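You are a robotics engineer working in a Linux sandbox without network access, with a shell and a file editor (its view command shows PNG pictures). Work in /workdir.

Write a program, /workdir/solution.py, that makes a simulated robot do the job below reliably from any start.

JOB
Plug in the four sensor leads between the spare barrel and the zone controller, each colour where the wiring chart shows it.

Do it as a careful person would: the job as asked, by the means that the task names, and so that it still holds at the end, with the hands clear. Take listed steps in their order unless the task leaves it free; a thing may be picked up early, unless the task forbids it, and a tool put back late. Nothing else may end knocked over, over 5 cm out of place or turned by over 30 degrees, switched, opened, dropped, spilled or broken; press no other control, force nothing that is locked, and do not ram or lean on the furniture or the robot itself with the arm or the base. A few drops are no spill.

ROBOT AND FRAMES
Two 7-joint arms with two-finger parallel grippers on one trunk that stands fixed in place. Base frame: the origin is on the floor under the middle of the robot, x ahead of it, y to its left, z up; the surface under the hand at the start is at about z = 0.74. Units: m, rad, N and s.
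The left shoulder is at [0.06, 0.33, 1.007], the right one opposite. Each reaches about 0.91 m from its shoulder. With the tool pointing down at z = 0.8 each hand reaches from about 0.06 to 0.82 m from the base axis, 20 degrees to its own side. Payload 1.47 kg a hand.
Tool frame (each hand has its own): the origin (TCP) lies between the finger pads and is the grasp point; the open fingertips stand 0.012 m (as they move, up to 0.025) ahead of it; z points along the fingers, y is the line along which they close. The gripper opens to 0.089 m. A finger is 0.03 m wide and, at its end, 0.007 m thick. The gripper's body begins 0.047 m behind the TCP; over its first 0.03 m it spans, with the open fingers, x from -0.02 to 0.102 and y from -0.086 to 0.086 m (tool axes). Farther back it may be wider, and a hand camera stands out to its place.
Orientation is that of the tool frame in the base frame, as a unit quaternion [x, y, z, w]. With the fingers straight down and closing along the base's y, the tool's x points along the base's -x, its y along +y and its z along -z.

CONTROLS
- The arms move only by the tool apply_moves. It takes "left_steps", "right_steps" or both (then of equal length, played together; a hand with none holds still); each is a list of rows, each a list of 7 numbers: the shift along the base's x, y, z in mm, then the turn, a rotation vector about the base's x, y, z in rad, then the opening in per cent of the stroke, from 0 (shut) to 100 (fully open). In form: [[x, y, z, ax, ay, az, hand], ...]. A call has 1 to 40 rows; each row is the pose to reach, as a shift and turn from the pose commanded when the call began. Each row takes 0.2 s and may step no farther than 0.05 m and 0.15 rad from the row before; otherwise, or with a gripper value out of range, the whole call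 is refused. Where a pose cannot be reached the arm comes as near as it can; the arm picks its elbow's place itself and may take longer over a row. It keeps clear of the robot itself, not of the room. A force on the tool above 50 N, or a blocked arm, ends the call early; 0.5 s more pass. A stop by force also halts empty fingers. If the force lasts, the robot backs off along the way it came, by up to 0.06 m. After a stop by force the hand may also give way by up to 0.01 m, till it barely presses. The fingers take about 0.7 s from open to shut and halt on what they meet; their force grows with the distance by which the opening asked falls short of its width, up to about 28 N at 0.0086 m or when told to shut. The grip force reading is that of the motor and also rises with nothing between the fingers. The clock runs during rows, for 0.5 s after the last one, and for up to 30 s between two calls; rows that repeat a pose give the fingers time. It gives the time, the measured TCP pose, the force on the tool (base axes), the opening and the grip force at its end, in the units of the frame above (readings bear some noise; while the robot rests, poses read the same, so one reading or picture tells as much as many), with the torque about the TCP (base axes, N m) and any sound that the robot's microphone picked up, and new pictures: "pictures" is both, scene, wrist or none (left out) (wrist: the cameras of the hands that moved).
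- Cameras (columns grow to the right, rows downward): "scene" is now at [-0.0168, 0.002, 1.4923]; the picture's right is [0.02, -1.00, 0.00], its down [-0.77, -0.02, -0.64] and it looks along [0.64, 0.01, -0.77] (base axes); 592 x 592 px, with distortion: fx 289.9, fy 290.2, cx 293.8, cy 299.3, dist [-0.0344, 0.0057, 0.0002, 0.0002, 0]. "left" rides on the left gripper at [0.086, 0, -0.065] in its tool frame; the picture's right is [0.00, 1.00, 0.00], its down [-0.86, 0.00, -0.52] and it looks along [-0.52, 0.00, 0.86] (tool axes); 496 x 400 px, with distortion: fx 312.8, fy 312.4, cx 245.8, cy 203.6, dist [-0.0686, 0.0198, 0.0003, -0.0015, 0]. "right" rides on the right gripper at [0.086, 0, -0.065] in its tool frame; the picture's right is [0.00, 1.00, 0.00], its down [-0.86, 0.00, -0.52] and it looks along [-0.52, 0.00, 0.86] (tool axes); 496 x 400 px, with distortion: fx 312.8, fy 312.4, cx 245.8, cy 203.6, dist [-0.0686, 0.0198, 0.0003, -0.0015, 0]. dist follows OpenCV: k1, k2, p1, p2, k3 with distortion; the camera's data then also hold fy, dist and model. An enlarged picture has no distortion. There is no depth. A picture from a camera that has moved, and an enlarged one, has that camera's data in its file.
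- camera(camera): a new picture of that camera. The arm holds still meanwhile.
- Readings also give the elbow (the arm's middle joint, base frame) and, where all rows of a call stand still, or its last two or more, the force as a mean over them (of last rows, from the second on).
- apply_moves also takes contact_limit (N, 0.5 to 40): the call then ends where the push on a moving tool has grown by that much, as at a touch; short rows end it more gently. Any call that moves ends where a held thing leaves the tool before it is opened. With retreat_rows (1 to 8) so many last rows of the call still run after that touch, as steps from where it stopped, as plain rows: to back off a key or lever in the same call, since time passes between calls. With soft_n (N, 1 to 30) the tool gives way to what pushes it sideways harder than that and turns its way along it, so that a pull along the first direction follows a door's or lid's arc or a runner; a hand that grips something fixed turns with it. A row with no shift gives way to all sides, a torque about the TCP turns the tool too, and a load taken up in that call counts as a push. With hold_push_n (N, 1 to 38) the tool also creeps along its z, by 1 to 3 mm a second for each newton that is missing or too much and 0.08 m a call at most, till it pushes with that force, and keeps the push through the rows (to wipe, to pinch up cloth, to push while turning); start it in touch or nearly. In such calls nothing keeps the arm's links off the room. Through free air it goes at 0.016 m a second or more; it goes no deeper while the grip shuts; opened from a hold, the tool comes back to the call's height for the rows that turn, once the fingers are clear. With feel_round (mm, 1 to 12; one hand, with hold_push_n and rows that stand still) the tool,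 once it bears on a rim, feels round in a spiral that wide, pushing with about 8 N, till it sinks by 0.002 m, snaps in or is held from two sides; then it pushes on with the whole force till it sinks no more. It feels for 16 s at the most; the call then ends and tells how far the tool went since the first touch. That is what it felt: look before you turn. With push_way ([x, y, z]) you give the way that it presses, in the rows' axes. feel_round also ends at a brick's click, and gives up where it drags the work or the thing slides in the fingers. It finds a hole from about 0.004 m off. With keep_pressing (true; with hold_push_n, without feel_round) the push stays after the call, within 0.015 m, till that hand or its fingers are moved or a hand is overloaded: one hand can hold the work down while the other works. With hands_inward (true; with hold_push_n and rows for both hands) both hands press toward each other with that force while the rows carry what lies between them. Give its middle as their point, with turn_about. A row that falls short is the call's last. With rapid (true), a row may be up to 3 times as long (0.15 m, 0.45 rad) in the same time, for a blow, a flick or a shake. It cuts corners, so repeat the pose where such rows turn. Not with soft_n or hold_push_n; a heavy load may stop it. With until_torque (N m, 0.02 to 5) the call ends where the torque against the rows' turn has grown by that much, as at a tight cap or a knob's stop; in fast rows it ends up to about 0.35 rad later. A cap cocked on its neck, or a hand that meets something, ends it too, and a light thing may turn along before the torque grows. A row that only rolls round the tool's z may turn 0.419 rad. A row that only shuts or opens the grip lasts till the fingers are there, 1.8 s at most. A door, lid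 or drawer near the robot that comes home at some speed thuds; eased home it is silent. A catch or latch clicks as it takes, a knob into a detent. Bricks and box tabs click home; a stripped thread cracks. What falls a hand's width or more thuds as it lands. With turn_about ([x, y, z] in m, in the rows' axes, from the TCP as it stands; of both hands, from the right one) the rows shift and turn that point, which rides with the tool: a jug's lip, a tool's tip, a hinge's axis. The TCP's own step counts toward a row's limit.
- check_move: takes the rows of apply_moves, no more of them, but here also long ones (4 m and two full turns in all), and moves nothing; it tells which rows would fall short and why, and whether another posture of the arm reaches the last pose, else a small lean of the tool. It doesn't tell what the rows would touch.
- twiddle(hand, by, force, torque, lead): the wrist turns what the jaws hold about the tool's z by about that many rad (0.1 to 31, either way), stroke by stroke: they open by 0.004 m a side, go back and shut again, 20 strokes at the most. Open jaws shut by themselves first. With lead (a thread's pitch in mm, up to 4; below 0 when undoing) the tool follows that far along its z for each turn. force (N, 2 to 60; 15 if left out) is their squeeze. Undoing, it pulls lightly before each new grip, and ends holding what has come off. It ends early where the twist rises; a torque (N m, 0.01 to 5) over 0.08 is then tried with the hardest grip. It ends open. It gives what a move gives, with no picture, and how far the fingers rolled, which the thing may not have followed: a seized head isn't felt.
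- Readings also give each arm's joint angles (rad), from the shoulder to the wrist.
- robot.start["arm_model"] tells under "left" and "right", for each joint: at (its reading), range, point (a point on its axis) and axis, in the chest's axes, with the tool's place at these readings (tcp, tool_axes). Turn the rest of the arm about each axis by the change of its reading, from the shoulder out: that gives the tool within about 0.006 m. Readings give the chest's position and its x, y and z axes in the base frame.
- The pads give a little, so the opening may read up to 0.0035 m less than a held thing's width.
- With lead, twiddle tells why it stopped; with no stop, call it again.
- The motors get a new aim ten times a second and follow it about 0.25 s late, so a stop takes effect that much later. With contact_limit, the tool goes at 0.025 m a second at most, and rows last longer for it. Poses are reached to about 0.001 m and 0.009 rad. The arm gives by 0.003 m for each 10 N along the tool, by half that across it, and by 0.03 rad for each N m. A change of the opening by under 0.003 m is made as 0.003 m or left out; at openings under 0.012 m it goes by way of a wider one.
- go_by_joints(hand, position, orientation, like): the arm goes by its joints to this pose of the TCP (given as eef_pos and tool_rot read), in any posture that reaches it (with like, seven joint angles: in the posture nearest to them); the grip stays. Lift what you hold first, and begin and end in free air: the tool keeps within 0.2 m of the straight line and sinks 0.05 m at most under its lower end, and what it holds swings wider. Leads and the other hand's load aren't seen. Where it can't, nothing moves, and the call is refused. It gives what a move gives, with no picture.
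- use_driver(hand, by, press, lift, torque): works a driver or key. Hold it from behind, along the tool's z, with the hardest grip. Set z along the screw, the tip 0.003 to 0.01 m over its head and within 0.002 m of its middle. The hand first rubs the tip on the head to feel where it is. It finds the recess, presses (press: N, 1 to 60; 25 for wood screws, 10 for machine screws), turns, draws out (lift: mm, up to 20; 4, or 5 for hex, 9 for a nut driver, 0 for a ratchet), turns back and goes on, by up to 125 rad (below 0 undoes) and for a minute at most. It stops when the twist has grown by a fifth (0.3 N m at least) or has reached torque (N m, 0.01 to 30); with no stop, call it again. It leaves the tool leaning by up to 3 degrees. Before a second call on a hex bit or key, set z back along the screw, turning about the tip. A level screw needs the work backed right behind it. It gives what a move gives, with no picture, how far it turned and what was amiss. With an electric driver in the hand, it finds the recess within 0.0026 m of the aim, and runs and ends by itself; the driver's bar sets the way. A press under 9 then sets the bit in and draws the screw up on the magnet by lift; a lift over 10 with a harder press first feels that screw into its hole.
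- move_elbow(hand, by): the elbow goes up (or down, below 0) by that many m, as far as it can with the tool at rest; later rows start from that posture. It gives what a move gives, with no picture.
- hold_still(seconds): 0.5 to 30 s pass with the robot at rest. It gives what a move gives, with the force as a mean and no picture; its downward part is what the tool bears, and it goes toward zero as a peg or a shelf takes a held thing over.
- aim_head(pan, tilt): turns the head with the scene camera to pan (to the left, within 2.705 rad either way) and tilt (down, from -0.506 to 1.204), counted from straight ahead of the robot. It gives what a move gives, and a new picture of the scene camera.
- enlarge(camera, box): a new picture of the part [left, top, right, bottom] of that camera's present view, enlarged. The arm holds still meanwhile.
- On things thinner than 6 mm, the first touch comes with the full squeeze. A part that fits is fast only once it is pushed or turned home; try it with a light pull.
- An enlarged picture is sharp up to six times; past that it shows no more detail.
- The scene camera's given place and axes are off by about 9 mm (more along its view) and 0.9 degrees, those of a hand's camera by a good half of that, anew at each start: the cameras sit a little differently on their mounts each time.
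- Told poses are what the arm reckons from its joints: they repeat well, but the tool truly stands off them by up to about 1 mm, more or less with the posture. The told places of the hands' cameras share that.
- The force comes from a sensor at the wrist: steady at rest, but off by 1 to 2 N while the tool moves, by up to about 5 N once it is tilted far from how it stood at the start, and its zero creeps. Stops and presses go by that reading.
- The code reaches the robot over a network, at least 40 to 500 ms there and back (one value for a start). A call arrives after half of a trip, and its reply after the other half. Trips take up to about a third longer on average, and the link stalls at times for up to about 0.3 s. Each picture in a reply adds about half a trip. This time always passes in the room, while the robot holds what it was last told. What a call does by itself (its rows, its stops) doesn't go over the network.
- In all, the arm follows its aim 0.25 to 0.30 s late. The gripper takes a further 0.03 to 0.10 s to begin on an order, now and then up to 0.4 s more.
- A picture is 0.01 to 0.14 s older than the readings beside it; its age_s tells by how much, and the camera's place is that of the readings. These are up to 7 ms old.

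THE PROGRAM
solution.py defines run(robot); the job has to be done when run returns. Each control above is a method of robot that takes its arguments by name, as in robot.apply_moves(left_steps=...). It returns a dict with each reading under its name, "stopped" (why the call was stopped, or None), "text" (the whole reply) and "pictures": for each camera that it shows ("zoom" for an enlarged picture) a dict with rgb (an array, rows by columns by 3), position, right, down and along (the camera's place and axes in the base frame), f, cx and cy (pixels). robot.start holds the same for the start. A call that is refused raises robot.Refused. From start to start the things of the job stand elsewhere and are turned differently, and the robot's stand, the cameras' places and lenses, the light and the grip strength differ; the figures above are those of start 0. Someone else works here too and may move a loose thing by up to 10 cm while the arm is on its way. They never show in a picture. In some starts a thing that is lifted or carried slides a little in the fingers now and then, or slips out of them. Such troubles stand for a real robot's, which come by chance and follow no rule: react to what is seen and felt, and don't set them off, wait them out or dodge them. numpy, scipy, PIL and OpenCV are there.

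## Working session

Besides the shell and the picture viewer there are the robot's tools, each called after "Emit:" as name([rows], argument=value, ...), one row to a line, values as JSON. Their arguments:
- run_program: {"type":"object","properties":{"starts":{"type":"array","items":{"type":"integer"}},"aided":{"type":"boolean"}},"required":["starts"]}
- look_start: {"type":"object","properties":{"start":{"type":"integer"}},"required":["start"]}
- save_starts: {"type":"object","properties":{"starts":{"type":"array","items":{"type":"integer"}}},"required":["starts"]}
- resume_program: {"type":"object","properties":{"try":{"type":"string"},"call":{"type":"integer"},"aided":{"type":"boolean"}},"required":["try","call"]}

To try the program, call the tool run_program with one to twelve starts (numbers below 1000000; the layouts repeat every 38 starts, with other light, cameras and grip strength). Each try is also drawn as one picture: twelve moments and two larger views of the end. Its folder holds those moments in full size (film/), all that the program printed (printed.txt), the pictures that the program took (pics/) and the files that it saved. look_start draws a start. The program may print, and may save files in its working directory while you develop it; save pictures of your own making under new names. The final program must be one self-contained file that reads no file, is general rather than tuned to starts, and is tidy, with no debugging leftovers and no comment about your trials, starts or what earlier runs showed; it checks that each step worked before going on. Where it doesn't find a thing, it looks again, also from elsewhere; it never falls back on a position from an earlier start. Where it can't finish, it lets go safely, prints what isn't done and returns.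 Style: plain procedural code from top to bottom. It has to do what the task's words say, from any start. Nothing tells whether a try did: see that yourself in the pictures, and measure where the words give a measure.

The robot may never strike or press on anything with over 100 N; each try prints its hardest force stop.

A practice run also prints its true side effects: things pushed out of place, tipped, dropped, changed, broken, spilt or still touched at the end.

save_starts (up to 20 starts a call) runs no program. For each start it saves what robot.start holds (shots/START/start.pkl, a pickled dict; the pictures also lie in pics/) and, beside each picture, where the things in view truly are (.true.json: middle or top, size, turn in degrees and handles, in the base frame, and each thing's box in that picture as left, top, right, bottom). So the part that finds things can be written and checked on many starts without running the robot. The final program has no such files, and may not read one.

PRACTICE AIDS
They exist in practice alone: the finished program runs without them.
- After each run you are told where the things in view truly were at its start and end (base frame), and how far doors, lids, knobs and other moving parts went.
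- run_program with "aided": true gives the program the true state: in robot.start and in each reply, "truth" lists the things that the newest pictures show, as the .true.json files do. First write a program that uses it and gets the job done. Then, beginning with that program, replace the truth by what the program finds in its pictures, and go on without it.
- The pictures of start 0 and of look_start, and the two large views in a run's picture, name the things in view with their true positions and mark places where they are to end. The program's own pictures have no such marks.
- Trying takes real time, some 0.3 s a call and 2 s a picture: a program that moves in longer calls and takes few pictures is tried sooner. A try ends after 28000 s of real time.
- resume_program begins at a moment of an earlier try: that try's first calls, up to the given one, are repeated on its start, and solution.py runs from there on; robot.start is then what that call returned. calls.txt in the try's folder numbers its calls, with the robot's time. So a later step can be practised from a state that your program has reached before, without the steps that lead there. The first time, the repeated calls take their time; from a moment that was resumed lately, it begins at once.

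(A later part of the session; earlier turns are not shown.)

```bash
cd /workdir && cat src/p6_act.py
```

```text
# ---------------------------------------------------------------- taking, laying down and plugging in
# A grasp is the pose [x, y, yaw] of the TCP, on a "plug" or on a "cable". Its yaw counts the wrist's full turns.

LEAN = {"plug": 6.0, "cable": 0.0}                             # keeps the gripper's body off the controller
GRIP_Z = {"plug": BENCH_Z + 0.027, "cable": BENCH_Z + 0.0255}  # fingertips just clear of the bench
WIDTHS = {"plug": (0.0105, 0.015), "cable": (0.0008, 0.006)}   # openings that mean it is held
BESIDE = {"plug": 13, "cable": 7}                              # from here to 20 mm aside the fingers need room
GRIP_BACK = 0.012                  # from the middle of a plug's body back to the TCP
CORD_BACK = 0.025                  # and back to where its cable begins
PIN_TIP = 0.039                    # from the TCP to the tip of the pin
HOVER_Z = BENCH_Z + 0.11
WAIT_Z = HOVER_Z + 0.05            # a hand at this height leaves room for the other one close beside it
GAP = 25                           # opening for taking and letting go, per cent
HAND_OUTLINE = np.array([[x, side * y, 0] for side in (1, -1) for x, y in
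                         ((0.04, 0.018), (0.02, 0.062), (-0.03, 0.062), (-0.07, 0.05), (-0.11, 0.035))])
plugged = set()                    # (colour, hand) for each plug that is home
setbacks = []                      # (hand, pose) for each grasp that led to nothing
landings = []                      # (colour, place) for each time that a lead was laid anew


def shifted(poses, ahead):
    """Poses moved along their headings."""
    turn = np.radians(poses[..., 2])
    return poses + np.stack([ahead * np.cos(turn), ahead * np.sin(turn), 0 * turn], -1)


def bearing(start, end):
    return np.degrees(np.arctan2(end[..., 1] - start[..., 1], end[..., 0] - start[..., 0]))


def distance(start, end):
    return np.linalg.norm(end[..., :2] - start[..., :2], axis=-1)


def shoulder(hand):
    return np.array([0.06, 0.33 * SIDE[hand]])


def wrist_cost(hand, poses):
    """Nothing where the wrist turns freely to each pose's yaw, a little where the elbow has to help, else infinite."""
    turn = abs(poses[..., 2] - bearing(shoulder(hand), poses) - 172.0 * SIDE[hand])
    return np.where(turn < 198, 0.003 * np.maximum(turn - 175, 0), np.inf)


def reach_left(hand, poses):
    """How far each pose is from the ends of the arm's reach."""
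    return np.minimum(0.68 - distance(shoulder(hand), shifted(poses, -0.02)), distance(shoulder(hand), poses) - 0.25)


def leeway(hand, poses):
    """How far the hand, down at the bench at each pose, stays from the fixtures, the trunk and the ends of its reach."""
    least = np.minimum(reach_left(hand, poses), poses[..., 0] - 0.187)
    for fixture, pose in fixtures.items():
        ahead, left = in_frame(place(HAND_OUTLINE, poses), pose)
        least = np.minimum(least, np.maximum(-0.003 - ahead, abs(left) - HALF_WIDTH[fixture] - 0.04).min(-1))
    return least


def arm_gap(left, right):
    """How far apart the two grippers are as seen from above, with the hands at these poses. The slimmer forearms count, too."""
    def gap(left, right, step):
        points = [np.stack([shifted(poses, step * k) for k in range(5)], -2) for poses in (left, right)]
        return distance(points[0][..., None, :], points[1][..., None, :, :]).min((-1, -2))

    forearms = [np.concatenate([poses[..., :2], bearing(poses, shoulder(hand))[..., None]], -1) for hand, poses in zip(SIDE, (left, right))]
    return np.minimum(gap(left, right, -0.02), gap(*forearms, 0.06) + 0.04)


def waiting_spot(first, grasps):
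    """Where the first hand best waits with its plug while the second takes the other: (cost, pose).
    Going sideways, and back by as much as the lift shortens the lead, drags the other plug least."""
    grasp, other = grasps[first], next(grasps[hand] for hand in grasps if hand != first)
    spots = grid(grasp, (0.2, 0.2, 0), (0.01, 0.01, 1))
    ahead, left = in_frame(spots, grasp)
    able = ((reach_left(first, spots) > 0.01) & (arm_gap(**{**grasps, first: spots}) > 0.12) & (distance(spots, other) < 0.36)
            & (spots[:, 0] > station["edge"] + 0.02) & (spots[:, 0] < fixtures["controller"][0] - 0.04))
    cost = np.where(able, wrist_cost(first, spots) + 0.3 * abs(left) + abs(ahead + 0.025)
                    + 2 * np.maximum(left * np.sign(in_frame(other, grasp)[1]), 0), np.inf)
    return cost.min(), spots[cost.argmin()]


def hindrance(bench, hand, part, poses, spare=0.0):
    """A cost for each grasp: the share of the fingers' room that is taken; infinite where the hand doesn't fit."""
    aside = np.linspace(BESIDE[part], 20, 5)
    taken = layer_at(bench, bench["taken"], patch(range(-15, 19, 3), np.r_[aside, -aside]), poses)
    return np.where(leeway(hand, poses) > spare, taken, np.inf)


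def astride(cable):
    """Grasps along a cable, each set so that the fingers straddle the whole stretch between them, even in a bend."""
    near = np.float32(distance(cable[:, None], cable) < 0.016)
    inward = near @ cable[:, :2] / near.sum(1, keepdims=True) - cable[:, :2]
    across = shifted(cable * [0, 0, 1] + [0, 0, 90], 1.0)[:, :2]
    return np.c_[cable[:, :2] + 1.3 * np.sum(inward * across, 1, keepdims=True) * across, cable[:, 2]]


def holds(hand, part):
    return arms[hand]["grip"] == 0 and WIDTHS[part][0] < latest[hand + "_opening"] < WIDTHS[part][1]


def carry(robot, hand, position, yaw=None):
    """A move that ends if the hand meets something or the lead catches."""
    return move(robot, hand, position, yaw, step=0.02, contact_limit=6)


def carry_plugs(robot, goals):
    return move_hands(robot, goals, step=0.02, contact_limit=6) and all(holds(hand, "plug") for hand in goals)


def lower(robot, hand, spot, height):
    """Brings the fingers gently down to the bench. Tells whether they got there."""
    if carry(robot, hand, [*spot[:2], height + 0.016]):
        move(robot, hand, [*spot[:2], height], step=0.002, settle=1, contact_limit=3)
    return latest[hand + "_eef_pos"][2] < height + 0.003


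def let_go(robot, hand):
    """Opens the fingers a little and lifts the hand straight off."""
    move(robot, hand, grip=GAP)
    move(robot, hand, [*arms[hand]["pose"][:2], max(HOVER_Z, arms[hand]["pose"][2] + 0.04)], step=0.015)


def make_room(robot, hand, grasp):
    """If the other hand holds a plug, takes it up and aside so that this hand can get at a grasp. Tells whether there is room."""
    for other in SIDE:
        pose = arms[other]["pose"]
        if holds(other, "plug") and (pose[2] < WAIT_Z - 0.01 or arm_gap(**{hand: grasp, other: pose[[0, 1, 3]]}) < 0.105):
            cost, spot = waiting_spot(other, {hand: grasp, other: arms[other]["taken_at"]})
            return cost < np.inf and carry_plugs(robot, {other: np.r_[spot[:2], WAIT_Z, pose[3:]]})
    return True


def look_closely(robot, hand, colour, part, grasp):
    """Hovers over a grasp and finds it anew with the hand's camera. Gives the grasp as seen, or None.
    A plug is sought farther afield if the other hand has lifted its mate, which may have dragged it along."""
    within, turned = (0.1, 100) if any(holds(other, "plug") for other in SIDE) else (0.03, 45)
    for _ in range(5):
        if not (make_room(robot, hand, grasp) and move(robot, hand, [*grasp[:2], HOVER_Z], grasp[2], LEAN[part], GAP, settle=3)):
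            return None
        bench = bench_map([hand_view(robot, hand)], grasp[:2] - within - 0.06, grasp[:2] + within + 0.06)
        if part == "plug":
            seen = shifted(find_plugs(bench, colour), -GRIP_BACK)
        else:
            seen = astride(find_cable(bench, colour))
            seen = np.r_[seen, seen + [0, 0, 180]]
        off, turn = distance(grasp, seen), wrap(seen[:, 2] - grasp[2])
        seen[:, 2] = grasp[2] + turn
        taken = hindrance(bench, hand, part, seen)
        able = (off < within) & (abs(turn) < turned) & (taken < 0.15)
        if not able.any():
            return None
        best = np.where(able, off + abs(turn) / 2000 + 0.5 * taken, np.inf).argmin()
        grasp = seen[best]
        if off[best] < 0.012 and abs(turn[best]) < 12:
            return grasp if move(robot, hand, [*grasp[:2], HOVER_Z], grasp[2]) else None
    return None


def take(robot, hand, colour, part, grasp):
    """Grips a lead's plug or cable and lifts it a little. Tells whether that worked."""
    seen = look_closely(robot, hand, colour, part, grasp)
    if seen is not None:
        if lower(robot, hand, seen, GRIP_Z[part]):
            move(robot, hand, grip=0)
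            arms[hand].update(taken_at=seen, above_plug=latest[hand + "_eef_pos"][2] - PLUG_Z)
            if holds(hand, part) and carry(robot, hand, [*seen[:2], HOVER_Z]) and holds(hand, part):
                return True
            lower(robot, hand, seen, GRIP_Z[part] + 0.003)
        let_go(robot, hand)
    setbacks.append((hand, grasp))
    return False


def lay_down(robot, hand, part, spot):
    """Lays what the hand holds on the bench, at a pose or as near to it as the hand gets."""
    if holds(hand, part):
        if not (carry(robot, hand, [*arms[hand]["pose"][:2], max(HOVER_Z, arms[hand]["pose"][2])])
                and carry(robot, hand, [*spot[:2], HOVER_Z], spot[2])):
            spot = arms[hand]["pose"]
        lower(robot, hand, spot, GRIP_Z[part] + 0.003)
    let_go(robot, hand)


def lay_anew(robot, colour, hand, grasp, lift, top, release):
    """Takes a lead by its cable, up to lift, where the loose ends hang free, and over to top;
    then draws it down to release so that they trail behind."""
    if not take(robot, hand, colour, "cable", grasp):
        return
    landings.append((colour, top))
    if carry(robot, hand, lift) and carry(robot, hand, top, release[2]) and holds(hand, "cable"):
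        low = np.r_[release[:2], GRIP_Z["cable"] + 0.04]
        move(robot, hand, top + [0.6, 0.6, 0.4] * (low - top), step=0.012)
        move(robot, hand, low, step=0.012)
        lower(robot, hand, release, GRIP_Z["cable"] + 0.003)
        let_go(robot, hand)
    else:
        lay_down(robot, hand, "cable", arms[hand]["taken_at"])


def rake(robot, colour, hand, spot):
    """Sets the shut fingers down behind a cable that lies too close to a fixture, and draws it forward."""
    setbacks.append((hand, spot))
    if (move(robot, hand, [*shifted(spot, -0.03)[:2], HOVER_Z], spot[2], 20.0, 0, settle=2) and carry(robot, hand, [*spot[:2], HOVER_Z])
            and lower(robot, hand, spot, BENCH_Z + 0.0285)):
        carry(robot, hand, [*shifted(spot, -0.07)[:2], latest[hand + "_eef_pos"][2] + 0.0007])
    move(robot, hand, [*arms[hand]["pose"][:2] - 0.005 * unit(spot[2])[:2], HOVER_Z], step=0.015)
    move(robot, hand, grip=GAP)


def force_on(hand):
    return np.array(latest[hand + "_contact_force"], float)


def press(robot, hand, touch, way, rest):
    """Pushes the held plug ahead in small steps; gives way to side forces and keeps the hand from tilting, so that the pin doesn't jam.
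    Tells whether it snapped in; gives up where the pin bears on the rim or the push gets too hard."""
    aligned, since_snap = arms[hand]["pose"][3:], len(snaps)
    for _ in range(30):
        force, pose = force_on(hand) - rest, measured_pose(hand)
        push, depth = -force @ way, (pose[:3] - touch) @ way
        if since_snap > 2 or push > (11 if depth < 0.006 and not snaps else 27) or depth > 0.0195:
            break
        change = np.r_[0.002 * way + 0.0003 * (force + push * way), np.clip(aligned - pose[3:], -0.5, 0.5)]
        if not move_hands(robot, {hand: arms[hand]["pose"] + change}, settle=2, pushing=True):
            break
        since_snap += bool(snaps)
    move(robot, hand, latest[hand + "_eef_pos"], *aligned, step=0.005, settle=1, pushing=True)
    return bool(snaps)


def seated_pose(colour, hand):
    """Pose of a lead's plug when it is home in the fixture that this hand serves."""
    fixture = FIXTURES[hand]
    pose = fixtures[fixture]
    return shifted(np.r_[place(socket_points(fixture), pose)[station["wiring"][colour][fixture], :2], pose[2]], -0.013)


def before_socket(colour, hand, back, rise=0.0):
    """Pose of the hand when the pin of its plug is so far before its socket, and so far above it."""
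    x, y, heading = shifted(seated_pose(colour, hand), 0.013 - PIN_TIP - back)
    return np.array([x, y, SOCKET_Z[FIXTURES[hand]] + arms[hand]["above_plug"] + rise, heading, LEAN["plug"]])


def bring_to_sockets(robot, colour, hands):
    """Carries the held plugs to just before their sockets. Two hands first part sideways, then finish turning."""
    middle = np.mean([before_socket(colour, hand, 0.11) for hand in hands], 0)
    clear = {hand: np.array([middle[0], middle[1] + 0.15 * SIDE[hand] * (len(hands) - 1), HOVER_Z, *middle[3:]]) for hand in hands}
    legs = [{hand: arms[hand]["pose"] + [0, 1, 0, 0.3, 1] * (clear[hand] - arms[hand]["pose"]) for hand in hands}, clear]
    legs += [{hand: before_socket(colour, hand, back, rise) for hand in hands} for back, rise in ((0.04, 0.03), (0.018, 0.0))]
    return all(carry_plugs(robot, goals) for goals in legs)


def plug_in(robot, colour, hand):
    """Pushes the held plug home, feeling for the hole if need be. Tells whether it went home; it is still held then."""
    pose = before_socket(colour, hand, 0.0)
    touch, way = pose[:3], unit(pose[3])
    pin = PIN_TIP * way - [0, 0, arms[hand]["above_plug"]]
    for radius in (0, 5, 9):
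        move(robot, hand, touch - 0.012 * way, *pose[3:], step=0.003, settle=3)
        if not holds(hand, "plug"):
            return False
        rest = force_on(hand)
        snaps.clear()
        move(robot, hand, touch + 0.003 * way, step=0.0015, settle=2, contact_limit=3, pushing=True)
        touch = touch + min((latest[hand + "_eef_pos"] - touch) @ way, 0) * way
        if radius:
            apply_moves(robot, **{hand + "_steps": [[0.0] * 7] * 2}, hold_push_n=9, feel_round=radius, push_way=way.tolist())
            take_readings(hand)
            tilted = (arms[hand]["rotation"] * tool_rotation(*pose[3:]).inv()).apply(pin)
            move(robot, hand, arms[hand]["pose"][:3] + tilted - pin, *pose[3:], settle=2, pushing=True)
        if press(robot, hand, touch, way, rest):
            return True
    move(robot, hand, touch - 0.02 * way, *pose[3:], step=0.003)
    return False


def plug_held(robot, colour, hands, going=True):
    """Plugs in what the hands hold before the sockets; what doesn't go in is laid back on the bench."""
    for hand in hands:
        going = going and plug_in(robot, colour, hand)
        if going:
            plugged.add((colour, hand))
            let_go(robot, hand)
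        else:
            x, y, _, yaw, _ = arms[hand]["pose"]
            lay_down(robot, hand, "plug", [fixtures["controller"][0] - 0.17, y, yaw])


def connect(robot, colour, grasps):
    """Takes a lead's loose plugs, one in each hand, and plugs them in."""
    first, *rest = grasps
    if not take(robot, first, colour, "plug", grasps[first]):
        return
    for second in rest:
        if not take(robot, second, colour, "plug", grasps[second]):
            park(robot, [second])
            lay_down(robot, first, "plug", arms[first]["taken_at"])
            return
    plug_held(robot, colour, grasps, bring_to_sockets(robot, colour, grasps))


def press_again(robot, colour, hand):
    """Grips a plug that stands in its socket without having snapped in, and plugs it in afresh."""
    arms[hand].update(grip=GAP, above_plug=GRIP_Z["plug"] - PLUG_Z)
    pose = before_socket(colour, hand, -0.005)
    if move_hands(robot, {hand: pose + [0, 0, 0.08, 0, 0]}) and carry(robot, hand, pose[:3]):
        move(robot, hand, grip=0)
    plug_held(robot, colour, [hand], holds(hand, "plug"))
```

```bash
cd /workdir && cat src/p7_plan.py src/dev_a.py
```

```text
# ---------------------------------------------------------------- deciding what to do next
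# Costs are in metres of travel, or what is taken to be as bad. A plan is (cost, action, its arguments).

CABLE_LENGTH = 0.50
NO_PLAN = (np.inf, None, ())
MOST_STEPS = 24
tries = collections.Counter()      # how often each action has been done on each lead


def in_socket(view, colour, hand):
    """Whether a plug stands out from this socket in the head camera's picture."""
    points = patch((-12, -9, -6), (-11, -3, 0, 3, 11)) + [0, 0, SOCKET_Z[FIXTURES[hand]] - PLUG_Z]
    pixels = project(view, place(points, grid(seated_pose(colour, hand), (0, 0.004, 0), (1, 0.001, 1))))
    shades = np.stack([sample(np.log(view["rgb"][..., c] + 10.0), pixels) for c in range(3)], -1).reshape(-1, 3, 5, 3).mean(1)
    return (shades[:, 1:4, None] - shades[:, None, [0, 4]]).max(-1).min((1, 2)).max() > 0.3


def survey(robot):
    """Takes the hands out of the way, maps the bench with the head camera and sees which sockets hold a plug."""
    park(robot)
    face = max(pose[0] for pose in fixtures.values())
    low, high = (station["edge"] - 0.03, fixtures["controller"][1] - 0.30), (face + 0.05, fixtures["barrel"][1] + 0.33)
    middle = (low[1] + high[1]) / 2
    views = {hand: head_zoom(robot, head["wide"], [[x, y, z] for x, z in ((low[0], PLUG_Z), (high[0], PLUG_Z + 0.03)) for y in ys])
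             for hand, ys in (("right", (low[1], middle + 0.01)), ("left", (middle - 0.01, high[1])))}
    return bench_map(views.values(), low, high), {(colour, hand) for colour in COLOURS for hand in SIDE if in_socket(views[hand], colour, hand)}


def loose_ends(colour):
    return [hand for hand in SIDE if (colour, hand) not in plugged]


def with_spans(bench):
    """The map with a cost for the cells that plugged leads hang over."""
    behind = [np.maximum.accumulate(bench[colour] > 0.4, 0) for colour in COLOURS if not loose_ends(colour)]
    return dict(bench, span=0.1 * blur(np.any([0 * bench["taken"]] + behind, 0), 6.0))


def once_plugged(bench, colour):
    """The map as it will be when this lead is plugged in."""
    left, right = [seated_pose(colour, hand) for hand in SIDE]
    x, y, _ = np.moveaxis(bench["points"], -1, 0)
    span = (x > left[0] - 0.09 - (CABLE_LENGTH - distance(left, right)) / 2) & (y < left[1] + 0.015) & (y > right[1] - 0.015)
    return with_taken({**bench, colour: 0 * bench[colour], "span": np.maximum(bench["span"], 0.25 * blur(span, 10.0))})


def grasp_cost(bench, hand, part, poses):
    cost = 4 * np.maximum(hindrance(bench, hand, part, poses, 0.003) - 0.01, 0) + wrist_cost(hand, poses)
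    cost = cost + layer_at(bench, bench["span"], patch((0,), (0,)), poses)
    for tried_hand, tried in setbacks:
        cost = cost + 0.05 * (tried_hand == hand) * (distance(tried, poses) < 0.02) * (abs(tried[2] - poses[..., 2]) < 30)
    return cost


def loop_cost(left, right):
    """A cost if the cable ends in a loop when the hands turn its plugs from these poses toward the sockets."""
    chord = bearing(left, right)
    turning = wrap(chord - left[..., 2] - 180) + wrap(right[..., 2] - chord)
    return 0.6 * (abs(turning + left[..., 2] - right[..., 2] - 180) > 180)


def plan_connecting(bench, colour, plugs):
    """The best way to take each loose plug of a lead with the hand that plugs it in."""
    hands, plans = loose_ends(colour), [NO_PLAN]
    for chosen in itertools.permutations(shifted(plugs, -GRIP_BACK), len(hands)):
        for turns in itertools.product((-720, -360, 0, 360, 720), repeat=len(hands)):
            grasps = {hand: grasp + [0, 0, turn] for hand, grasp, turn in zip(hands, chosen, turns)}
            cost = (sum(3 * grasp_cost(bench, hand, "plug", grasp) for hand, grasp in grasps.items())
                    + loop_cost(*[grasps.get(hand, seated_pose(colour, hand)) for hand in SIDE]))
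            for first in hands if cost < np.inf else ():
                waiting = waiting_spot(first, grasps)[0] if len(hands) == 2 else 0
                plans.append((cost + waiting, connect, (colour, {first: grasps[first], **grasps})))
    return min(plans, key=lambda plan: plan[0])


def room_map(bench, colour):
    """For each cell, how far it is to the nearest thing other than this lead."""
    own = cv2.dilate(np.uint8(bench[colour] > 0.25), disc(7)) > 0
    taken = np.uint8((bench["taken"] > 0) & ~own | bench["other"])
    return cv2.distanceTransform(1 - cv2.morphologyEx(taken, cv2.MORPH_OPEN, disc(3)), cv2.DIST_L2, 3) * CELL


def landing_cost(bench, room, hand, spots):
    """What speaks against a plug coming to lie at each of these poses, for this hand to take."""
    clear = sample(room, cells(bench, place(patch((-150, -110, -70, -35, -10, 15), (0,)), spots)))
    inside = spots[:, 0] - station["edge"]
    return np.where(inside > 0.065, 1.5 * np.maximum(0.11 - inside, 0) + sample(bench["span"], cells(bench, spots))
                    + 6 * np.maximum(0.045 - clear[:, 3:].min(-1), 0) + 1.5 * np.maximum(0.015 - clear[:, :3], 0).sum(-1)
                    + 6 * np.maximum(0.025 - leeway(hand, shifted(spots, -GRIP_BACK)), 0), np.inf)


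def plan_release(bench, room, colour, hand, grasp, trail, ends):
    """The best place to lay down a lead that hangs from a grasp: (cost, top, release).
    Its loose plugs trail at this angle from the hand's yaw, and land at ends, each so far along the trail and left of it."""
    hanging = max(along for along, _ in ends)
    height, face = min(hanging + 0.11, 0.38), fixtures["controller"][0]
    releases = grid(grasp, (0.33, 0.45, 140), (0.015, 0.015, 10)) + [0, 0, trail]
    tops = shifted(releases, hanging + 0.06)
    able = ((releases[:, 0] > station["edge"] + 0.03) & (tops[:, 0] > station["edge"] + 0.09) & (tops[:, 0] < face - 0.06)
            & (releases[:, 1] > fixtures["controller"][1] - 0.18) & (releases[:, 1] < station["end"] + 0.04) & (reach_left(hand, tops) > 0.04))
    for anchor in [seated_pose(colour, other) for other in SIDE if (colour, other) in plugged]:
        able &= np.maximum(distance(anchor, releases), np.hypot(distance(anchor, tops), height - 0.05)) < CABLE_LENGTH - hanging
    able[able] = leeway(hand, releases[able] - [0, 0, trail]) > 0.01
    if not able.any():
        return np.inf, None, None
    spots = [shifted(shifted(releases[able], along) + [0, 0, 90], aside) - [0, 0, 90] for along, aside in ends]
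    releases, tops = releases[able] - [0, 0, trail], tops[able] - [0, 0, trail]
    cost = (0.15 * distance(grasp, releases) + abs(releases[:, 2] - grasp[2]) / 1500 + wrist_cost(hand, releases) + wrist_cost(hand, tops)
            + 4 * np.maximum(0.03 - sample(room, cells(bench, releases)), 0)
            + sum(0.15 * (distance(top, tops) < 0.04) for laid, top in landings if laid == colour))
    if len(ends) == 2:
        facing = abs(wrap(spots[0][:, 2:] - fixtures["controller"][2])) < 45
        cost += sum(landing_cost(bench, room, taker, np.where(facing, *pair)) for taker, pair in zip(SIDE, (spots, spots[::-1])))
    else:
        taker = loose_ends(colour)[0]
        cost += (2 * landing_cost(bench, room, taker, spots[0])
                 + np.maximum(abs(wrap(spots[0][:, 2] - fixtures["controller"][2] - 40 * SIDE[taker])) - 30, 0) / 300)
    best = cost.argmin()
    return cost[best], np.r_[tops[best, :2], BENCH_Z + height], releases[best]


def plan_laying(bench, colour, plugs, cable):
    """The best way to lift a lead by its cable and lay it so that its loose plugs can be taken; failing a good grasp, to rake it out.
    A loose lead is lifted by its middle, one with an end plugged in close behind its other plug."""
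    anchors = np.array([seated_pose(colour, hand) for hand in SIDE if (colour, hand) in plugged]).reshape(-1, 3)
    if len(cable) < 5:
        return NO_PLAN
    if len(plugs):
        lengths = trace(cable, shifted(plugs, -CORD_BACK))
    elif len(anchors):
        lengths = CABLE_LENGTH - trace(cable, shifted(anchors, -CORD_BACK))
    else:
        lengths = CABLE_LENGTH / 2 - distance(np.median(cable, 0), cable)
    amiss = abs(lengths - (0.03 if len(anchors) else CABLE_LENGTH / 2))
    unsuited = np.where(lengths > 0.02, amiss + 2 * np.maximum(amiss - 0.04, 0), np.inf)
    room, grasps, plans, least = room_map(bench, colour), astride(cable), [NO_PLAN], np.inf
    for hand, flip in itertools.product(SIDE, range(-540, 541, 180)):
        costs = unsuited + grasp_cost(bench, hand, "cable", grasps + [0, 0, flip])
        if costs.min() > 1.5:
            continue
        grasp, length, least = grasps[costs.argmin()] + [0, 0, flip], min(lengths[costs.argmin()], 0.35), min(least, costs.min())
        near = distance(grasp, cable) < 0.08
        to_plug = np.sign(np.sum(in_frame(cable[near], grasp)[0] * (length - lengths[near])) + 1e-9)
        if len(anchors):
            trail, ends = 90 - 90 * to_plug, [(length + CORD_BACK, 0)]
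        else:
            side = np.sign(in_frame(cable[near].mean(0), grasp)[1] + 1e-9)
            longer = side * to_plug * (CABLE_LENGTH / 2 - length)
            trail, ends = 90 * side, [(min(0.24 + way * longer, 0.28), 0.042 * way - 0.45 * longer) for way in (1, -1)]
        cost, top, release = plan_release(bench, room, colour, hand, grasp, trail, ends)
        if cost < np.inf:
            x, y = 0.6 * grasp[:2] + 0.4 * np.mean(plugs if len(plugs) else cable, 0)[:2]
            lift = np.array([np.clip(x, station["edge"] + 0.1, fixtures["controller"][0] - 0.12), y, top[2] + 0.03])
            plans.append((0.25 + costs.min() + cost, lay_anew, (colour, hand, grasp, top if len(anchors) else lift, top, release)))
    if least > 0.15:
        plans.append(plan_raking(bench, colour, cable, unsuited, min(least, 0.5)))
    return min(plans, key=lambda plan: plan[0] + 0.2 * tries[plan[1], colour])


def plan_raking(bench, colour, cable, unsuited, gain):
    """The best place to get a finger behind a cable that runs along the foot of a fixture."""
    plans = [NO_PLAN]
    for hand, fixture in FIXTURES.items():
        pose = fixtures[fixture]
        ahead, left = in_frame(cable, pose)
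        able = (ahead > -0.075) & (ahead < -0.035) & (abs(left) < HALF_WIDTH[fixture] + 0.08) & (abs(wrap(2 * (cable[:, 2] - pose[2]))) > 100)
        spots = shifted(cable * [1, 1, 0] + [0, 0, pose[2]], np.minimum(0.018, -0.026 - ahead))[able]
        if len(spots):
            cost = (0.3 * unsuited[able] + 6 * np.maximum(ahead[able] + 0.043, 0) + 2 * sample(bench["span"], cells(bench, spots))
                    + layer_at(bench, bench["taken"], patch((-6, -3, 0), (-6, 0, 6)), spots)
                    + sum(0.1 * (distance(tried, spots) < 0.02) for _, tried in setbacks))
            plans.append((0.85 - 0.5 * gain + cost.min(), rake, (colour, hand, spots[cost.argmin()])))
    return min(plans, key=lambda plan: plan[0])


def plan_for(bench, colour, plugs, cable, buried):
    """The best thing to bring a lead on: plugging it in, laying it anew or raking it out. What has been tried before costs more."""
    cost, action, arguments = plan_connecting(bench, colour, plugs)
    plans = [(cost + 0.8 * bool(buried) + 0.2 * tries[action, colour], action, arguments)]
    if plans[0][0] > 0.3:
        cost, action, arguments = plan_laying(bench, colour, plugs, cable)
        plans.append((cost + 0.06 * buried + 0.2 * tries[action, colour], action, arguments))
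    return min(plans, key=lambda plan: plan[0])


def next_plan(bench, standing):
    """The best thing to do next, counting what it costs the other leads once this one hangs over the bench instead of lying on it."""
    for colour, hand in sorted(standing - plugged):
        if tries[press_again, colour] < 2:
            return 0.0, press_again, (colour, hand)
    bench, colours = with_spans(bench), [colour for colour in COLOURS if loose_ends(colour)]
    plugs = {colour: find_plugs(bench, colour)[:len(loose_ends(colour))] for colour in colours}
    cables = {colour: find_cable(bench, colour) for colour in colours}
    on_top = {(upper, lower): crossings(bench, upper, lower) for upper, lower in itertools.permutations(colours, 2)}

    def plan_with(bench, colour, gone):
        buried = sum(on_top[upper, colour] for upper in colours if upper not in (colour, gone))
        return plan_for(bench, colour, plugs[colour], cables[colour], buried)

    plans = [NO_PLAN]
    for colour in colours:
        cost, action, arguments = plan_with(bench, colour, None)
        if cost < np.inf:
            later = once_plugged(bench, colour)
            cost += sum(min(plan_with(later, other, colour)[0], 1.5) for other in colours if other != colour)
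            plans.append((cost + 0.4 * len(loose_ends(colour)), action, arguments))
    return min(plans, key=lambda plan: plan[0])


def free_hands(robot):
    """Lays down whatever the hands still hold, and parks them."""
    for hand in SIDE:
        take_readings(hand)
        for part in WIDTHS:
            if holds(hand, part):
                lay_down(robot, hand, part, arms[hand]["taken_at"])
    park(robot)


def run(robot):
    latest.update(robot.start)
    head["error"] = np.zeros(6)
    for hand in SIDE:
        arms[hand] = {"pose": np.zeros(5), "grip": 100, "error": np.zeros(6)}
        take_readings(hand)
    if not find_station(robot):
        print("Not done: the barrel, the controller or the wiring chart wasn't found; no lead is plugged in.")
        return
    for step in range(MOST_STEPS + 1):
        bench, standing = survey(robot)
        plugged.intersection_update(standing)
        _, action, arguments = next_plan(bench, standing)
        if action is None or step == MOST_STEPS:
            break
        tries[action, arguments[0]] += 1
        try:
            action(robot, *arguments)
        except robot.Refused:
            free_hands(robot)
    for colour in COLOURS:
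        for hand in loose_ends(colour):
            fixture = FIXTURES[hand]
            print(f"Not done: the {colour} lead isn't plugged into socket {SOCKETS[fixture][station['wiring'][colour][fixture]]} of the {fixture}.")


import pickle, re
MOST_STEPS=16
LOG=open('log.txt','w')
def log(*a): print(*a,file=LOG,flush=True)
def extra(r):
    out=[]
    for l in r['text'].split('\n'):
        if l.startswith(('left_','right_','time','chest','head','left joints','right joints','stops so far')): continue
        out.append('STOP'+l[10:17] if 'changed by as much as was asked' in l else l[:200])
    return out
TRACE=[None]
def ypr(r,h): return (Rotation.from_quat(r[h+'_tool_rot'])*tool_rotation(0,0).inv()).as_euler('ZYX',degrees=True)
class Spy:
    def __init__(s,r): s.r=r; s.start=r.start; s.Refused=r.Refused; s.n=0
    def __getattr__(s,k):
        def f(**a):
            try: r=getattr(s.r,k)(**a)
            except s.r.Refused as e: log('  REFUSED',k,str(e)[:200]); EV.append('REFUSED'); raise
            s.n+=1; NC[0]=s.n
            if k=='go_by_joints': log('   ',s.n,'by joints',a['hand'],extra(r))
            if k=='apply_moves':
                h='left' if 'left_steps' in a else 'right'; two='+r'+str(r['right_eef_pos'])+str(r['right_opening']) if len([x for x in a if 'steps' in x])>1 else ''; o=' '.join(f'{x[:4]}{v}' for x,v in a.items() if 'steps' not in x and x!='push_way')
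                if TRACE[0]:
                    t,w,rest,L=TRACE[0]; d=(np.array(r[h+'_eef_pos'])-t)*1000; F=np.array(r[h+'_contact_force'])-rest
                    L.append((d[0],d[1],d[2],-F[0],'snap' in r['text'],F[1],F[2],*ypr(r,h),*r[h+'_ft_torque']))
                    if r['stopped']: log('   ',s.n,extra(r))
                elif extra(r) or a[h+'_steps'][-1][6]==0 and not o: log('   ',s.n,h[0],o,r[h+'_eef_pos'],' '.join('%.0f'%v for v in ypr(r,h)),'o',r[h+'_opening'],two,*extra(r))
            return r
        return f
SHOTS=[]; NC=[0]; EV=[]; PRESS=[]; MAPS=[]
def shot(b,text,marks=(),lines=()):
    im=np.ascontiguousarray(np.clip(np.exp(b['tint'])*[90,125,160],0,255).astype(np.uint8))
    for p,col in marks:
        q=cells(b,place(patch((0,35),(0,)),p[:3])).astype(int); cv2.arrowedLine(im,tuple(map(int,q[0])),tuple(map(int,q[1])),col,3)
    for p,q in lines: cv2.line(im,*[tuple(map(int,cells(b,x))) for x in (p,q)],(0,255,255),1)
    im=np.ascontiguousarray(im[::-1,::-1][20:,40:-40]); cv2.putText(im,f'{len(SHOTS)} {text}',(5,im.shape[0]-6),0,.9,(255,255,255),2); SHOTS.append(im)
    H,W=SHOTS[0].shape[:2]; M=np.zeros((H*((len(SHOTS)+3)//4),W*4,3),np.uint8)
    for k,i in enumerate(SHOTS): M[k//4*H:k//4*H+H,k%4*W:k%4*W+W]=i[:H,:W]
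    cv2.imwrite('maps.png',cv2.resize(M,None,fx=.45,fy=.45,interpolation=cv2.INTER_AREA)[...,::-1])
def f3(p): return None if p is None else '(%.3f %.3f %.0f)'%tuple(p[:3])
_next=next_plan
def next_plan(bench,standing):
    pickle.dump(dict(fixtures=fixtures,station=station,head=head['error'],errors={h:arms[h]['error'] for h in SIDE},parked={h:arms[h].get('parked') for h in SIDE},plugged=plugged,standing=standing,setbacks=setbacks,landings=landings,tries={(a.__name__,c):n for (a,c),n in tries.items() if a},call=NC[0]),open(f'state{len(SHOTS)}.pkl','wb'))
    P=c,a,A=_next(bench,standing); n=len(SHOTS)
    if a is None: log(n,'call',NC[0],'END',sorted(standing-plugged)); shot(bench,'end'); return P
    tag=A[0][0]+a.__name__[0].upper(); EV.append(tag)
    if a.__name__=='connect':
        log(n,'call',NC[0],tag,'%.2f'%c,*[h+f3(g) for h,g in A[1].items()],f3(W:=waiting_spot(list(A[1])[0],A[1])[1] if len(A[1])>1 else None)); shot(bench,tag+' '+list(A[1])[0],[(g,(255,0,255)) for g in A[1].values()]+([] if W is None else [(W,(0,255,255))]))
    elif a.__name__=='lay_anew':
        log(n,'call',NC[0],tag,'%.2f'%c,A[1],f3(A[2]),*map(f3,A[4:])); shot(bench,tag+' '+A[1],[(A[2],(255,0,255)),(A[5],(0,255,255))],[A[4:]])
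    else: log(n,'call',NC[0],tag,'%.2f'%c,A[1],*map(f3,A[2:])); shot(bench,tag+' '+A[1],[(p,(255,128,0)) for p in A[2:]])
    return P
def spy_on(name,tag):
    f=globals()[name]
    def g(*a,**k):
        r=f(*a,**k)
        if r is None or r is False: log('  FAILED',name); EV.append(tag)
        return r
    globals()[name]=g
_press=press
def press(robot,hand,touch,way,rest):
    L=[]; TRACE[0]=(touch,way,rest,L); n=NC[0]; r=_press(robot,hand,touch,way,rest); TRACE[0]=None
    log('  press',n,hand[0],r,' '.join('%.0f/%.0f%s'%(x[0],x[3],'*'*x[4]) for x in L),'| yz',*['%.1f,%.1f'%x[1:3] for x in (L[0],L[len(L)//2],L[-1])])
    PRESS.append((n,hand,r,L)); pickle.dump(PRESS,open('press.pkl','wb'))
    if not r: EV.append('x')
    return r
spy_on('look_closely','(look)'); spy_on('take','(take)'); spy_on('plug_in','(plug)'); spy_on('carry_plugs','(carry)'); spy_on('lower','(low)')
_run=run
def run(robot):
    robot=Spy(robot); _run(robot); log(fixtures,station)
    print(len(plugged),' '.join(EV),latest['time'])
```

```bash
cd /workdir && for s in 28 11; do echo "=== $s"; cut -c1-260 runs/027_start$s/log.txt | grep -v "^  press" | head -120; done
```

```text
=== 28
0 call 18 wC 1.61 left(0.520 -0.044 123) right(0.486 -0.071 -237) (0.600 -0.024 123)
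    24 l  [0.521, -0.0415, 0.767] 122 -6 0 o 0.0127 
    35 r  [0.4754, -0.0631, 0.7672] 119 -6 -0 o 0.0127 
    42 l  [0.6086, 0.0437, 0.8222] -0 -6 0 o 0.0127 
    59 r  [0.6084, -0.2238, 0.7984] -0 -6 0 o 0.0127 
    80 by joints right []
1 call 82 gR 1.47 left (0.618 0.224 -0)
    83 l  [0.588, 0.2241, 0.8499] -0 -20 -0 o 0.0 
    86 l cont3 [0.6188, 0.2235, 0.7707] -0 -20 -0 o 0.0  STOP row 10
    88 l  [0.5419, 0.2247, 0.8491] -0 -20 0 o 0.0 
2 call 93 gL 1.35 left (0.555 0.237 -14) (0.584 0.084 1) (0.360 0.297 46)
    99 l  [0.5592, 0.2349, 0.7655] -16 0 -0 o 0.0036 
    103 l  [0.449, 0.2115, 0.9812] 47 -0 -0 o 0.0024 
    104 l  [0.3593, 0.2968, 0.8052] 47 -0 -0 o 0.002 
    110 l  [0.3217, 0.3994, 0.9926] 23 -0 0 o 0.022  left hand out of reach, approached as far as the arm can: row 4 (row 4: joint 3, 7 at its end (1 is at the shoulder); short by 0.01 m and 0.052 rad)
    112 by joints left []
3 call 114 gL 1.45 left (0.347 0.295 236) (0.593 0.132 1) (0.377 0.340 226)
    121 l  [0.3504, 0.2948, 0.7656] -123 0 -0 o 0.0036 
    125 l  [0.4634, 0.2567, 0.9764] -134 0 -0 o 0.0036 
    126 l  [0.3763, 0.3399, 0.8054] -134 0 -0 o 0.0036 
4 call 135 gC 1.47 left(0.575 0.229 304) right(0.508 0.147 -32) (0.575 0.259 304)
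    142 l  [0.5768, 0.2244, 0.7673] -53 -6 -0 o 0.0127 
    150 r  [0.5083, 0.1417, 0.7677] -29 -6 0 o 0.0127 
    157 l  [0.6085, 0.1088, 0.8225] -0 -6 -0 o 0.0127 
    158 l cont3 [0.6223, 0.1095, 0.8223] -0 -6 -0 o 0.0127  STOP row 12
    173 r  [0.6071, -0.2824, 0.7995] -0 -6 0 o 0.0127 
    193 by joints left []
    195 by joints right []
5 call 197 rC 0.87 right(0.453 0.068 -86) left(0.408 0.067 273) (0.563 0.088 -86)
    203 r  [0.4551, 0.0649, 0.7676] -82 -6 0 o 0.0127 
    209 l  [0.408, 0.0674, 0.8495] -87 -6 0 o 0.0216  left hand out of reach, approached as far as the arm can: row 1 (row 1: the arm would meet the other arm; short by 0.003 m and 0.105 rad)
  FAILED look_closely
  FAILED take
    214 by joints left []
6 call 224 rL 1.10 left (0.476 0.307 189) (0.495 0.021 1) (0.446 0.322 189)
    231 l  [0.4786, 0.3069, 0.7659] -163 -0 -0 o 0.0028 
    235 l  [0.4657, 0.2015, 0.9792] -171 -0 -0 o 0.0028 
    236 l  [0.4455, 0.3228, 0.8054] -171 -0 -0 o 0.0028 
7 call 245 rC 1.04 left(0.432 0.092 296) right(0.513 0.087 -85) (0.382 0.092 296)
    252 l  [0.4336, 0.0879, 0.7668] -60 -6 -0 o 0.0127 
    255 r  [0.5049, 0.067, 0.8572] -82 -6 -0 o 0.0216  right hand out of reach, approached as far as the arm can: row 18 (row 18: the arm would meet the other arm; short by 0.023 m and 0.052 rad)
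  FAILED look_closely
  FAILED take
    268 by joints left []
8 call 270 rL 1.32 left (0.400 0.316 -4) (0.587 0.107 1) (0.370 0.316 46)
    276 l  [0.4006, 0.3146, 0.7653] -1 -0 0 o 0.0036 
    280 l  [0.4564, 0.2319, 0.9776] 46 -0 -0 o 0.0028 
    281 l  [0.3693, 0.3162, 0.8056] 46 -0 -0 o 0.0028 
    287 l  [0.3268, 0.4047, 0.9902] 23 -0 0 o 0.022  left hand out of reach, approached as far as the arm can: row 4 (row 4: joint 3, 7 at its end (1 is at the shoulder); short by 0.013 m and 0.07 rad)
    289 by joints left []
9 call 291 rL 1.51 left (0.360 0.318 50) (0.512 0.058 1) (0.360 0.318 30)
    297 l  [0.3652, 0.3149, 0.766] 49 0 -0 o 0.0032 
    301 l  [0.4213, 0.2126, 0.9768] 30 0 -0 o 0.002 
    302 l  [0.3609, 0.3175, 0.8058] 30 0 -0 o 0.002 
10 call 310 rC 1.26 left(0.434 0.097 314) right(0.513 0.130 -66) (0.384 0.117 314)
    317 l  [0.4368, 0.0921, 0.7669] -44 -6 -0 o 0.0127 
    320 r  [0.4974, 0.0891, 0.8643] -61 -5 0 o 0.0216  right hand out of reach, approached as far as the arm can: row 18 (row 18: the arm would meet the other arm; short by 0.012 m and 0.017 rad)
  FAILED look_closely
  FAILED take
    333 by joints left []
11 call 335 rC 1.68 left(0.433 0.094 319) right(0.512 0.128 -55) (0.373 0.104 319)
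    342 l  [0.4355, 0.0906, 0.7671] -39 -6 0 o 0.0127 
    345 r  [0.4945, 0.0768, 0.8674] -51 -6 -0 o 0.0216  right hand out of reach, approached as far as the arm can: row 18 (row 18: the arm would meet the other arm; short by 0.022 m and 0.035 rad)
  FAILED look_closely
  FAILED take
    346 r  [0.4842, 0.0471, 0.8808] -52 -7 -1 o 0.0216  stopped in row 3 (right hand): the force on the tool passed its limit at 50 N (the readings are from after the stop) (hand on the other arm); the commanded pose is now the measured one
    347 r  [0.4715, 0.0153, 0.8984] -53 -8 -2 o 0.0216  stopped in row 3 (left hand): the force on the tool passed its limit at 74 N (the readings are from after the stop) (hand on the other arm); the commanded pose is now the measured one
    349 by joints right []
    361 by joints left []
12 call 363 rC 1.72 right(0.433 0.090 -30) left(0.508 0.125 -36) (0.383 0.060 -30)
    369 r  [0.4356, 0.089, 0.7667] -28 -6 -0 o 0.0127 
    377 l  [0.5144, 0.1248, 0.7673] -35 -6 0 o 0.0127 
    383 r  [0.6084, -0.1661, 0.7974] 0 -6 -0 o 0.0127 
    384 r cont3 [0.6213, -0.1662, 0.7976] 0 -6 -0 o 0.0127  STOP row 12
    401 l  [0.609, 0.2413, 0.8226] -0 -6 -0 o 0.0127 
    420 by joints right []
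13 call 422 yC 0.83 left(0.405 -0.056 98) right(0.362 -0.064 -258) (0.495 -0.066 98)
    428 l  [0.4093, -0.0551, 0.7667] 97 -6 -0 o 0.0127 
    436 r cont3 [0.3649, -0.0644, 0.7665] 108 -6 0 o 0.0216  STOP row 10
    437 r  [0.3649, -0.0643, 0.7665] 108 -6 0 o 0.0127 
    444 l  [0.609, 0.1756, 0.8219] -0 -6 -0 o 0.0127 
    445 l cont3 [0.6216, 0.1757, 0.8215] 0 -6 -0 o 0.0127  STOP row 12
    459 l  [0.6098, 0.1758, 0.8223] -0 -6 0 o 0.0127 
    461 l hold9 feel5 [0.6352, 0.176, 0.8218] -0 -4 -0 o 0.0127  the left tool went since the first touch: [0.0075, 0.0002, 0.0019] stopped in row 2 (left hand): it sank and bears again, or is held from two sides; the commanded pose is now the measured one
    462 l  [0.6344, 0.1759, 0.8206] -0 -6 -0 o 0.0127 
    475 r  [0.6083, -0.1083, 0.7974] 0 -6 -0 o 0.0127 
    476 r cont3 [0.6224, -0.1086, 0.7979] 0 -6 -0 o 0.0127  STOP row 13
    494 by joints left []
    496 by joints right []
14 call 498 END []
{'barrel': array([ 0.66  ,  0.1425, -0.25  ]), 'controller': array([ 0.659, -0.195,  0.   ])} {'edge': np.float64(0.329), 'end': np.float64(0.3265000000000001), 'wiring': {'red': {'barrel': 0, 'controller': 1}, 'yellow': {'barrel': 1, 'controller': 0}, 'green'
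=== 11
0 call 18 gC 1.77 left(0.407 0.062 242) right(0.444 0.040 -118) (0.347 0.122 242)
    24 l cont3 [0.4096, 0.0658, 0.7673] -126 -6 -0 o 0.022  STOP row 10
    25 l  [0.4095, 0.0659, 0.7672] -126 -6 -0 o 0.013 
    33 r  [0.4465, 0.0407, 0.7672] -113 -6 -0 o 0.013 
    40 l  [0.5086, 0.1107, 0.8221] 0 -6 -0 o 0.013 
    41 l cont3 [0.5225, 0.1106, 0.8213] 0 -6 -0 o 0.013  STOP row 13
    57 r  [0.5079, -0.2825, 0.799] 1 -6 -0 o 0.013 
    58 r cont3 [0.5221, -0.2831, 0.7977] 1 -6 -0 o 0.013  STOP row 13
    78 by joints right []
1 call 80 wL 1.67 right (0.489 -0.004 -50) (0.447 0.111 1) (0.279 -0.184 -30)
  FAILED look_closely
  FAILED take
2 call 86 rC 1.68 right(0.345 0.102 -81) left(0.303 0.098 279) (0.445 0.142 -81)
    92 r  [0.3457, 0.1065, 0.7668] -80 -6 0 o 0.013 
    96 l  [0.3027, 0.1664, 0.8882] -134 -5 -0 o 0.0223  left hand out of reach, approached as far as the arm can: row 11 (row 11: the arm would meet the other arm; short by 0.006 m and 0.07 rad)
  FAILED look_closely
  FAILED take
3 call 109 rL 1.95 left (0.336 0.334 38) (0.433 0.043 1) (0.336 0.349 18)
    114 l cont3 [0.3331, 0.3432, 0.7654] 46 -0 0 o 0.0223  STOP row 10
    115 l  [0.3331, 0.3432, 0.7654] 46 -0 0 o 0.0036 
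    119 l  [0.3747, 0.2268, 0.9887] 18 -0 0 o 0.0029 
    120 l  [0.3354, 0.3487, 0.8057] 18 -0 0 o 0.0025 
4 call 128 rC 1.89 right(0.425 0.102 -63) left(0.341 0.130 315) (0.465 0.152 -63)
    134 r  [0.4269, 0.107, 0.7669] -63 -6 0 o 0.013 
    138 l  [0.3328, 0.1922, 0.8881] -105 -5 -0 o 0.0223  left hand out of reach, approached as far as the arm can: row 13 (row 13: the arm would meet the other arm; short by 0.006 m and 0.087 rad)
  FAILED look_closely
  FAILED take
    151 by joints right []
5 call 153 rL 2.11 left (0.391 0.344 164) (0.391 0.039 1) (0.421 0.344 174)
    161 l cont3 [0.3994, 0.3585, 0.7658] 166 0 0 o 0.0223  STOP row 10
    162 l  [0.3994, 0.3585, 0.7659] 166 0 0 o 0.0036 
    166 l  [0.4095, 0.2221, 0.98] 174 0 0 o 0.0036 
    167 l  [0.4209, 0.3444, 0.8052] 174 0 0 o 0.0036 
6 call 176 rC 2.05 right(0.446 0.107 -107) left(0.347 0.111 282) (0.466 0.127 -107)
    182 r  [0.4488, 0.1106, 0.767] -106 -6 -0 o 0.013 
    186 l  [0.3429, 0.1433, 0.8687] -104 -5 0 o 0.0223  left hand out of reach, approached as far as the arm can: row 16 (row 16: the arm would meet the other arm; short by 0.008 m and 0.105 rad)
  FAILED look_closely
  FAILED take
7 call 199 rL 2.33 left (0.420 0.338 177) (0.376 0.000 1) (0.390 0.308 177)
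    207 l cont3 [0.4289, 0.353, 0.7659] 179 -0 -0 o 0.0223  STOP row 10
    208 l  [0.4288, 0.3529, 0.7658] 179 -0 -0 o 0.0036 
    212 l  [0.3843, 0.1859, 0.9803] 177 -0 -0 o 0.0036 
    213 l  [0.3896, 0.3088, 0.8055] 177 -0 -0 o 0.0036 
8 call 222 rC 2.25 left(0.342 0.068 279) right(0.423 0.070 -102) (0.302 0.088 279)
    228 l cont3 [0.3406, 0.0743, 0.767] -79 -6 0 o 0.0223  STOP row 10
    229 l  [0.3406, 0.0744, 0.767] -79 -6 0 o 0.013 
    237 r  [0.4283, 0.072, 0.7671] -96 -6 0 o 0.013 
    244 l  [0.5074, 0.2424, 0.8224] 0 -6 0 o 0.013 
    245 l cont3 [0.5226, 0.2426, 0.8225] 0 -6 0 o 0.013  STOP row 13
    261 r  [0.5085, -0.1667, 0.7984] 0 -6 -0 o 0.013 
    262 r cont3 [0.5227, -0.1667, 0.7978] 0 -6 -0 o 0.013  STOP row 13
    280 by joints right []
9 call 282 rR 2.04 left (0.514 0.216 0)
    283 l  [0.4839, 0.2151, 0.8495] 0 -20 0 o 0.0 
    287 l cont6 [0.4526, 0.2146, 0.7699] 0 -20 0 o 0.0  STOP row 4 
    288 l  [0.4538, 0.217, 0.8487] 1 -20 -0 o 0.0 
    290 l  [0.4511, 0.2167, 0.8667] -0 -22 -2 o 0.0205  stopped in row 3 (left hand): the force on the tool passed its limit at 70 N (the readings are from after the stop); the commanded pose is now the measured one
    291 l  [0.453, 0.2198, 0.876] -0 -22 -2 o 0.0184  stopped in row 3 (left hand): the force on the tool passed its limit at 74 N (the readings are from after the stop); the commanded pose is now the measured one
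    292 l  [0.4631, 0.2153, 0.891] -0 -24 -1 o 0.0158  stopped in row 3 (left hand): the force on the tool passed its limit at 62 N (the readings are from after the stop); the commanded pose is now the measured one
    293 by joints left ['stopped (left hand): the force on the tool passed its limit at 61 N (the readings are from after the stop); the commanded pose is now the measured one']
10 call 295 yC 3.26 left(0.331 -0.144 118) right(0.294 -0.166 -241) (0.421 -0.124 118)
    301 l  [0.3284, -0.1403, 0.7671] 117 -5 0 o 0.013 
    309 r cont3 [0.2883, -0.1628, 0.7665] 129 -6 -0 o 0.0216  STOP row 10
    310 r  [0.2883, -0.1628, 0.7666] 129 -6 -0 o 0.013 
    317 l  [0.5085, 0.1771, 0.8223] 1 -6 1 o 0.013 
    318 l cont3 [0.5221, 0.1766, 0.8218] 0 -5 0 o 0.013  STOP row 13
    332 r  [0.507, -0.109, 0.7978] 0 -6 -0 o 0.013 
    353 by joints right []
11 call 355 rL 2.31 left (0.501 0.232 20) (0.449 -0.118 1) (0.276 -0.218 30)
    361 l  [0.4999, 0.2361, 0.7654] 22 -0 0 o 0.0 
  FAILED take
12 call 369 rR 2.47 left (0.504 0.167 0)
    370 l  [0.4734, 0.1671, 0.8503] 0 -20 0 o 0.0 
    372 l cont6 [0.5044, 0.1681, 0.8115] 1 -20 0 o 0.0  STOP row 3 
  FAILED lower
    373 l  [0.4984, 0.1675, 0.8491] 0 -20 0 o 0.0 
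13 call 378 rL 2.56 left (0.500 0.231 20) (0.402 0.084 1) (0.275 -0.069 50)
    383 l cont3 [0.4982, 0.2355, 0.7652] 22 -0 0 o 0.022  STOP row 10
    384 l  [0.4982, 0.2355, 0.7652] 22 -0 0 o 0.0 
  FAILED take
14 call 392 rR 2.69 left (0.514 0.148 0)
    393 l  [0.4838, 0.148, 0.8494] 1 -20 0 o 0.0 
    396 l cont3 [0.5145, 0.148, 0.7688] 1 -20 0 o 0.0  STOP row 10
    398 l  [0.4386, 0.1477, 0.8495] 1 -20 -0 o 0.0 
    401 l  [0.385, 0.2677, 0.9518] 1 -16 0 o 0.022  left hand out of reach, approached as far as the arm can: row 2 (row 2: joint 1, 7 at its end (1 is at the shoulder); short by 0.012 m and 0.017 rad)
    403 by joints left []
15 call 405 rL 2.78 left (0.508 0.238 16) (0.455 -0.113 1) (0.283 -0.197 26)
    410 l cont3 [0.5082, 0.237, 0.7651] 17 0 0 o 0.022  STOP row 10
    411 l  [0.508, 0.237, 0.765] 17 0 -0 o 0.0 
  FAILED take
16 call 419 rR 2.93 left (0.506 0.072 0)
{'barrel': array([0.5595, 0.144 , 0.5   ]), 'controller': array([ 0.559, -0.196,  0.25 ])} {'edge': np.float64(0.23900000000000005), 'end': np.float64(0.31400000000000006), 'wiring': {'red': {'barrel': 0, 'controller': 1}, 'yellow': {'barrel': 1, 'controller':
```

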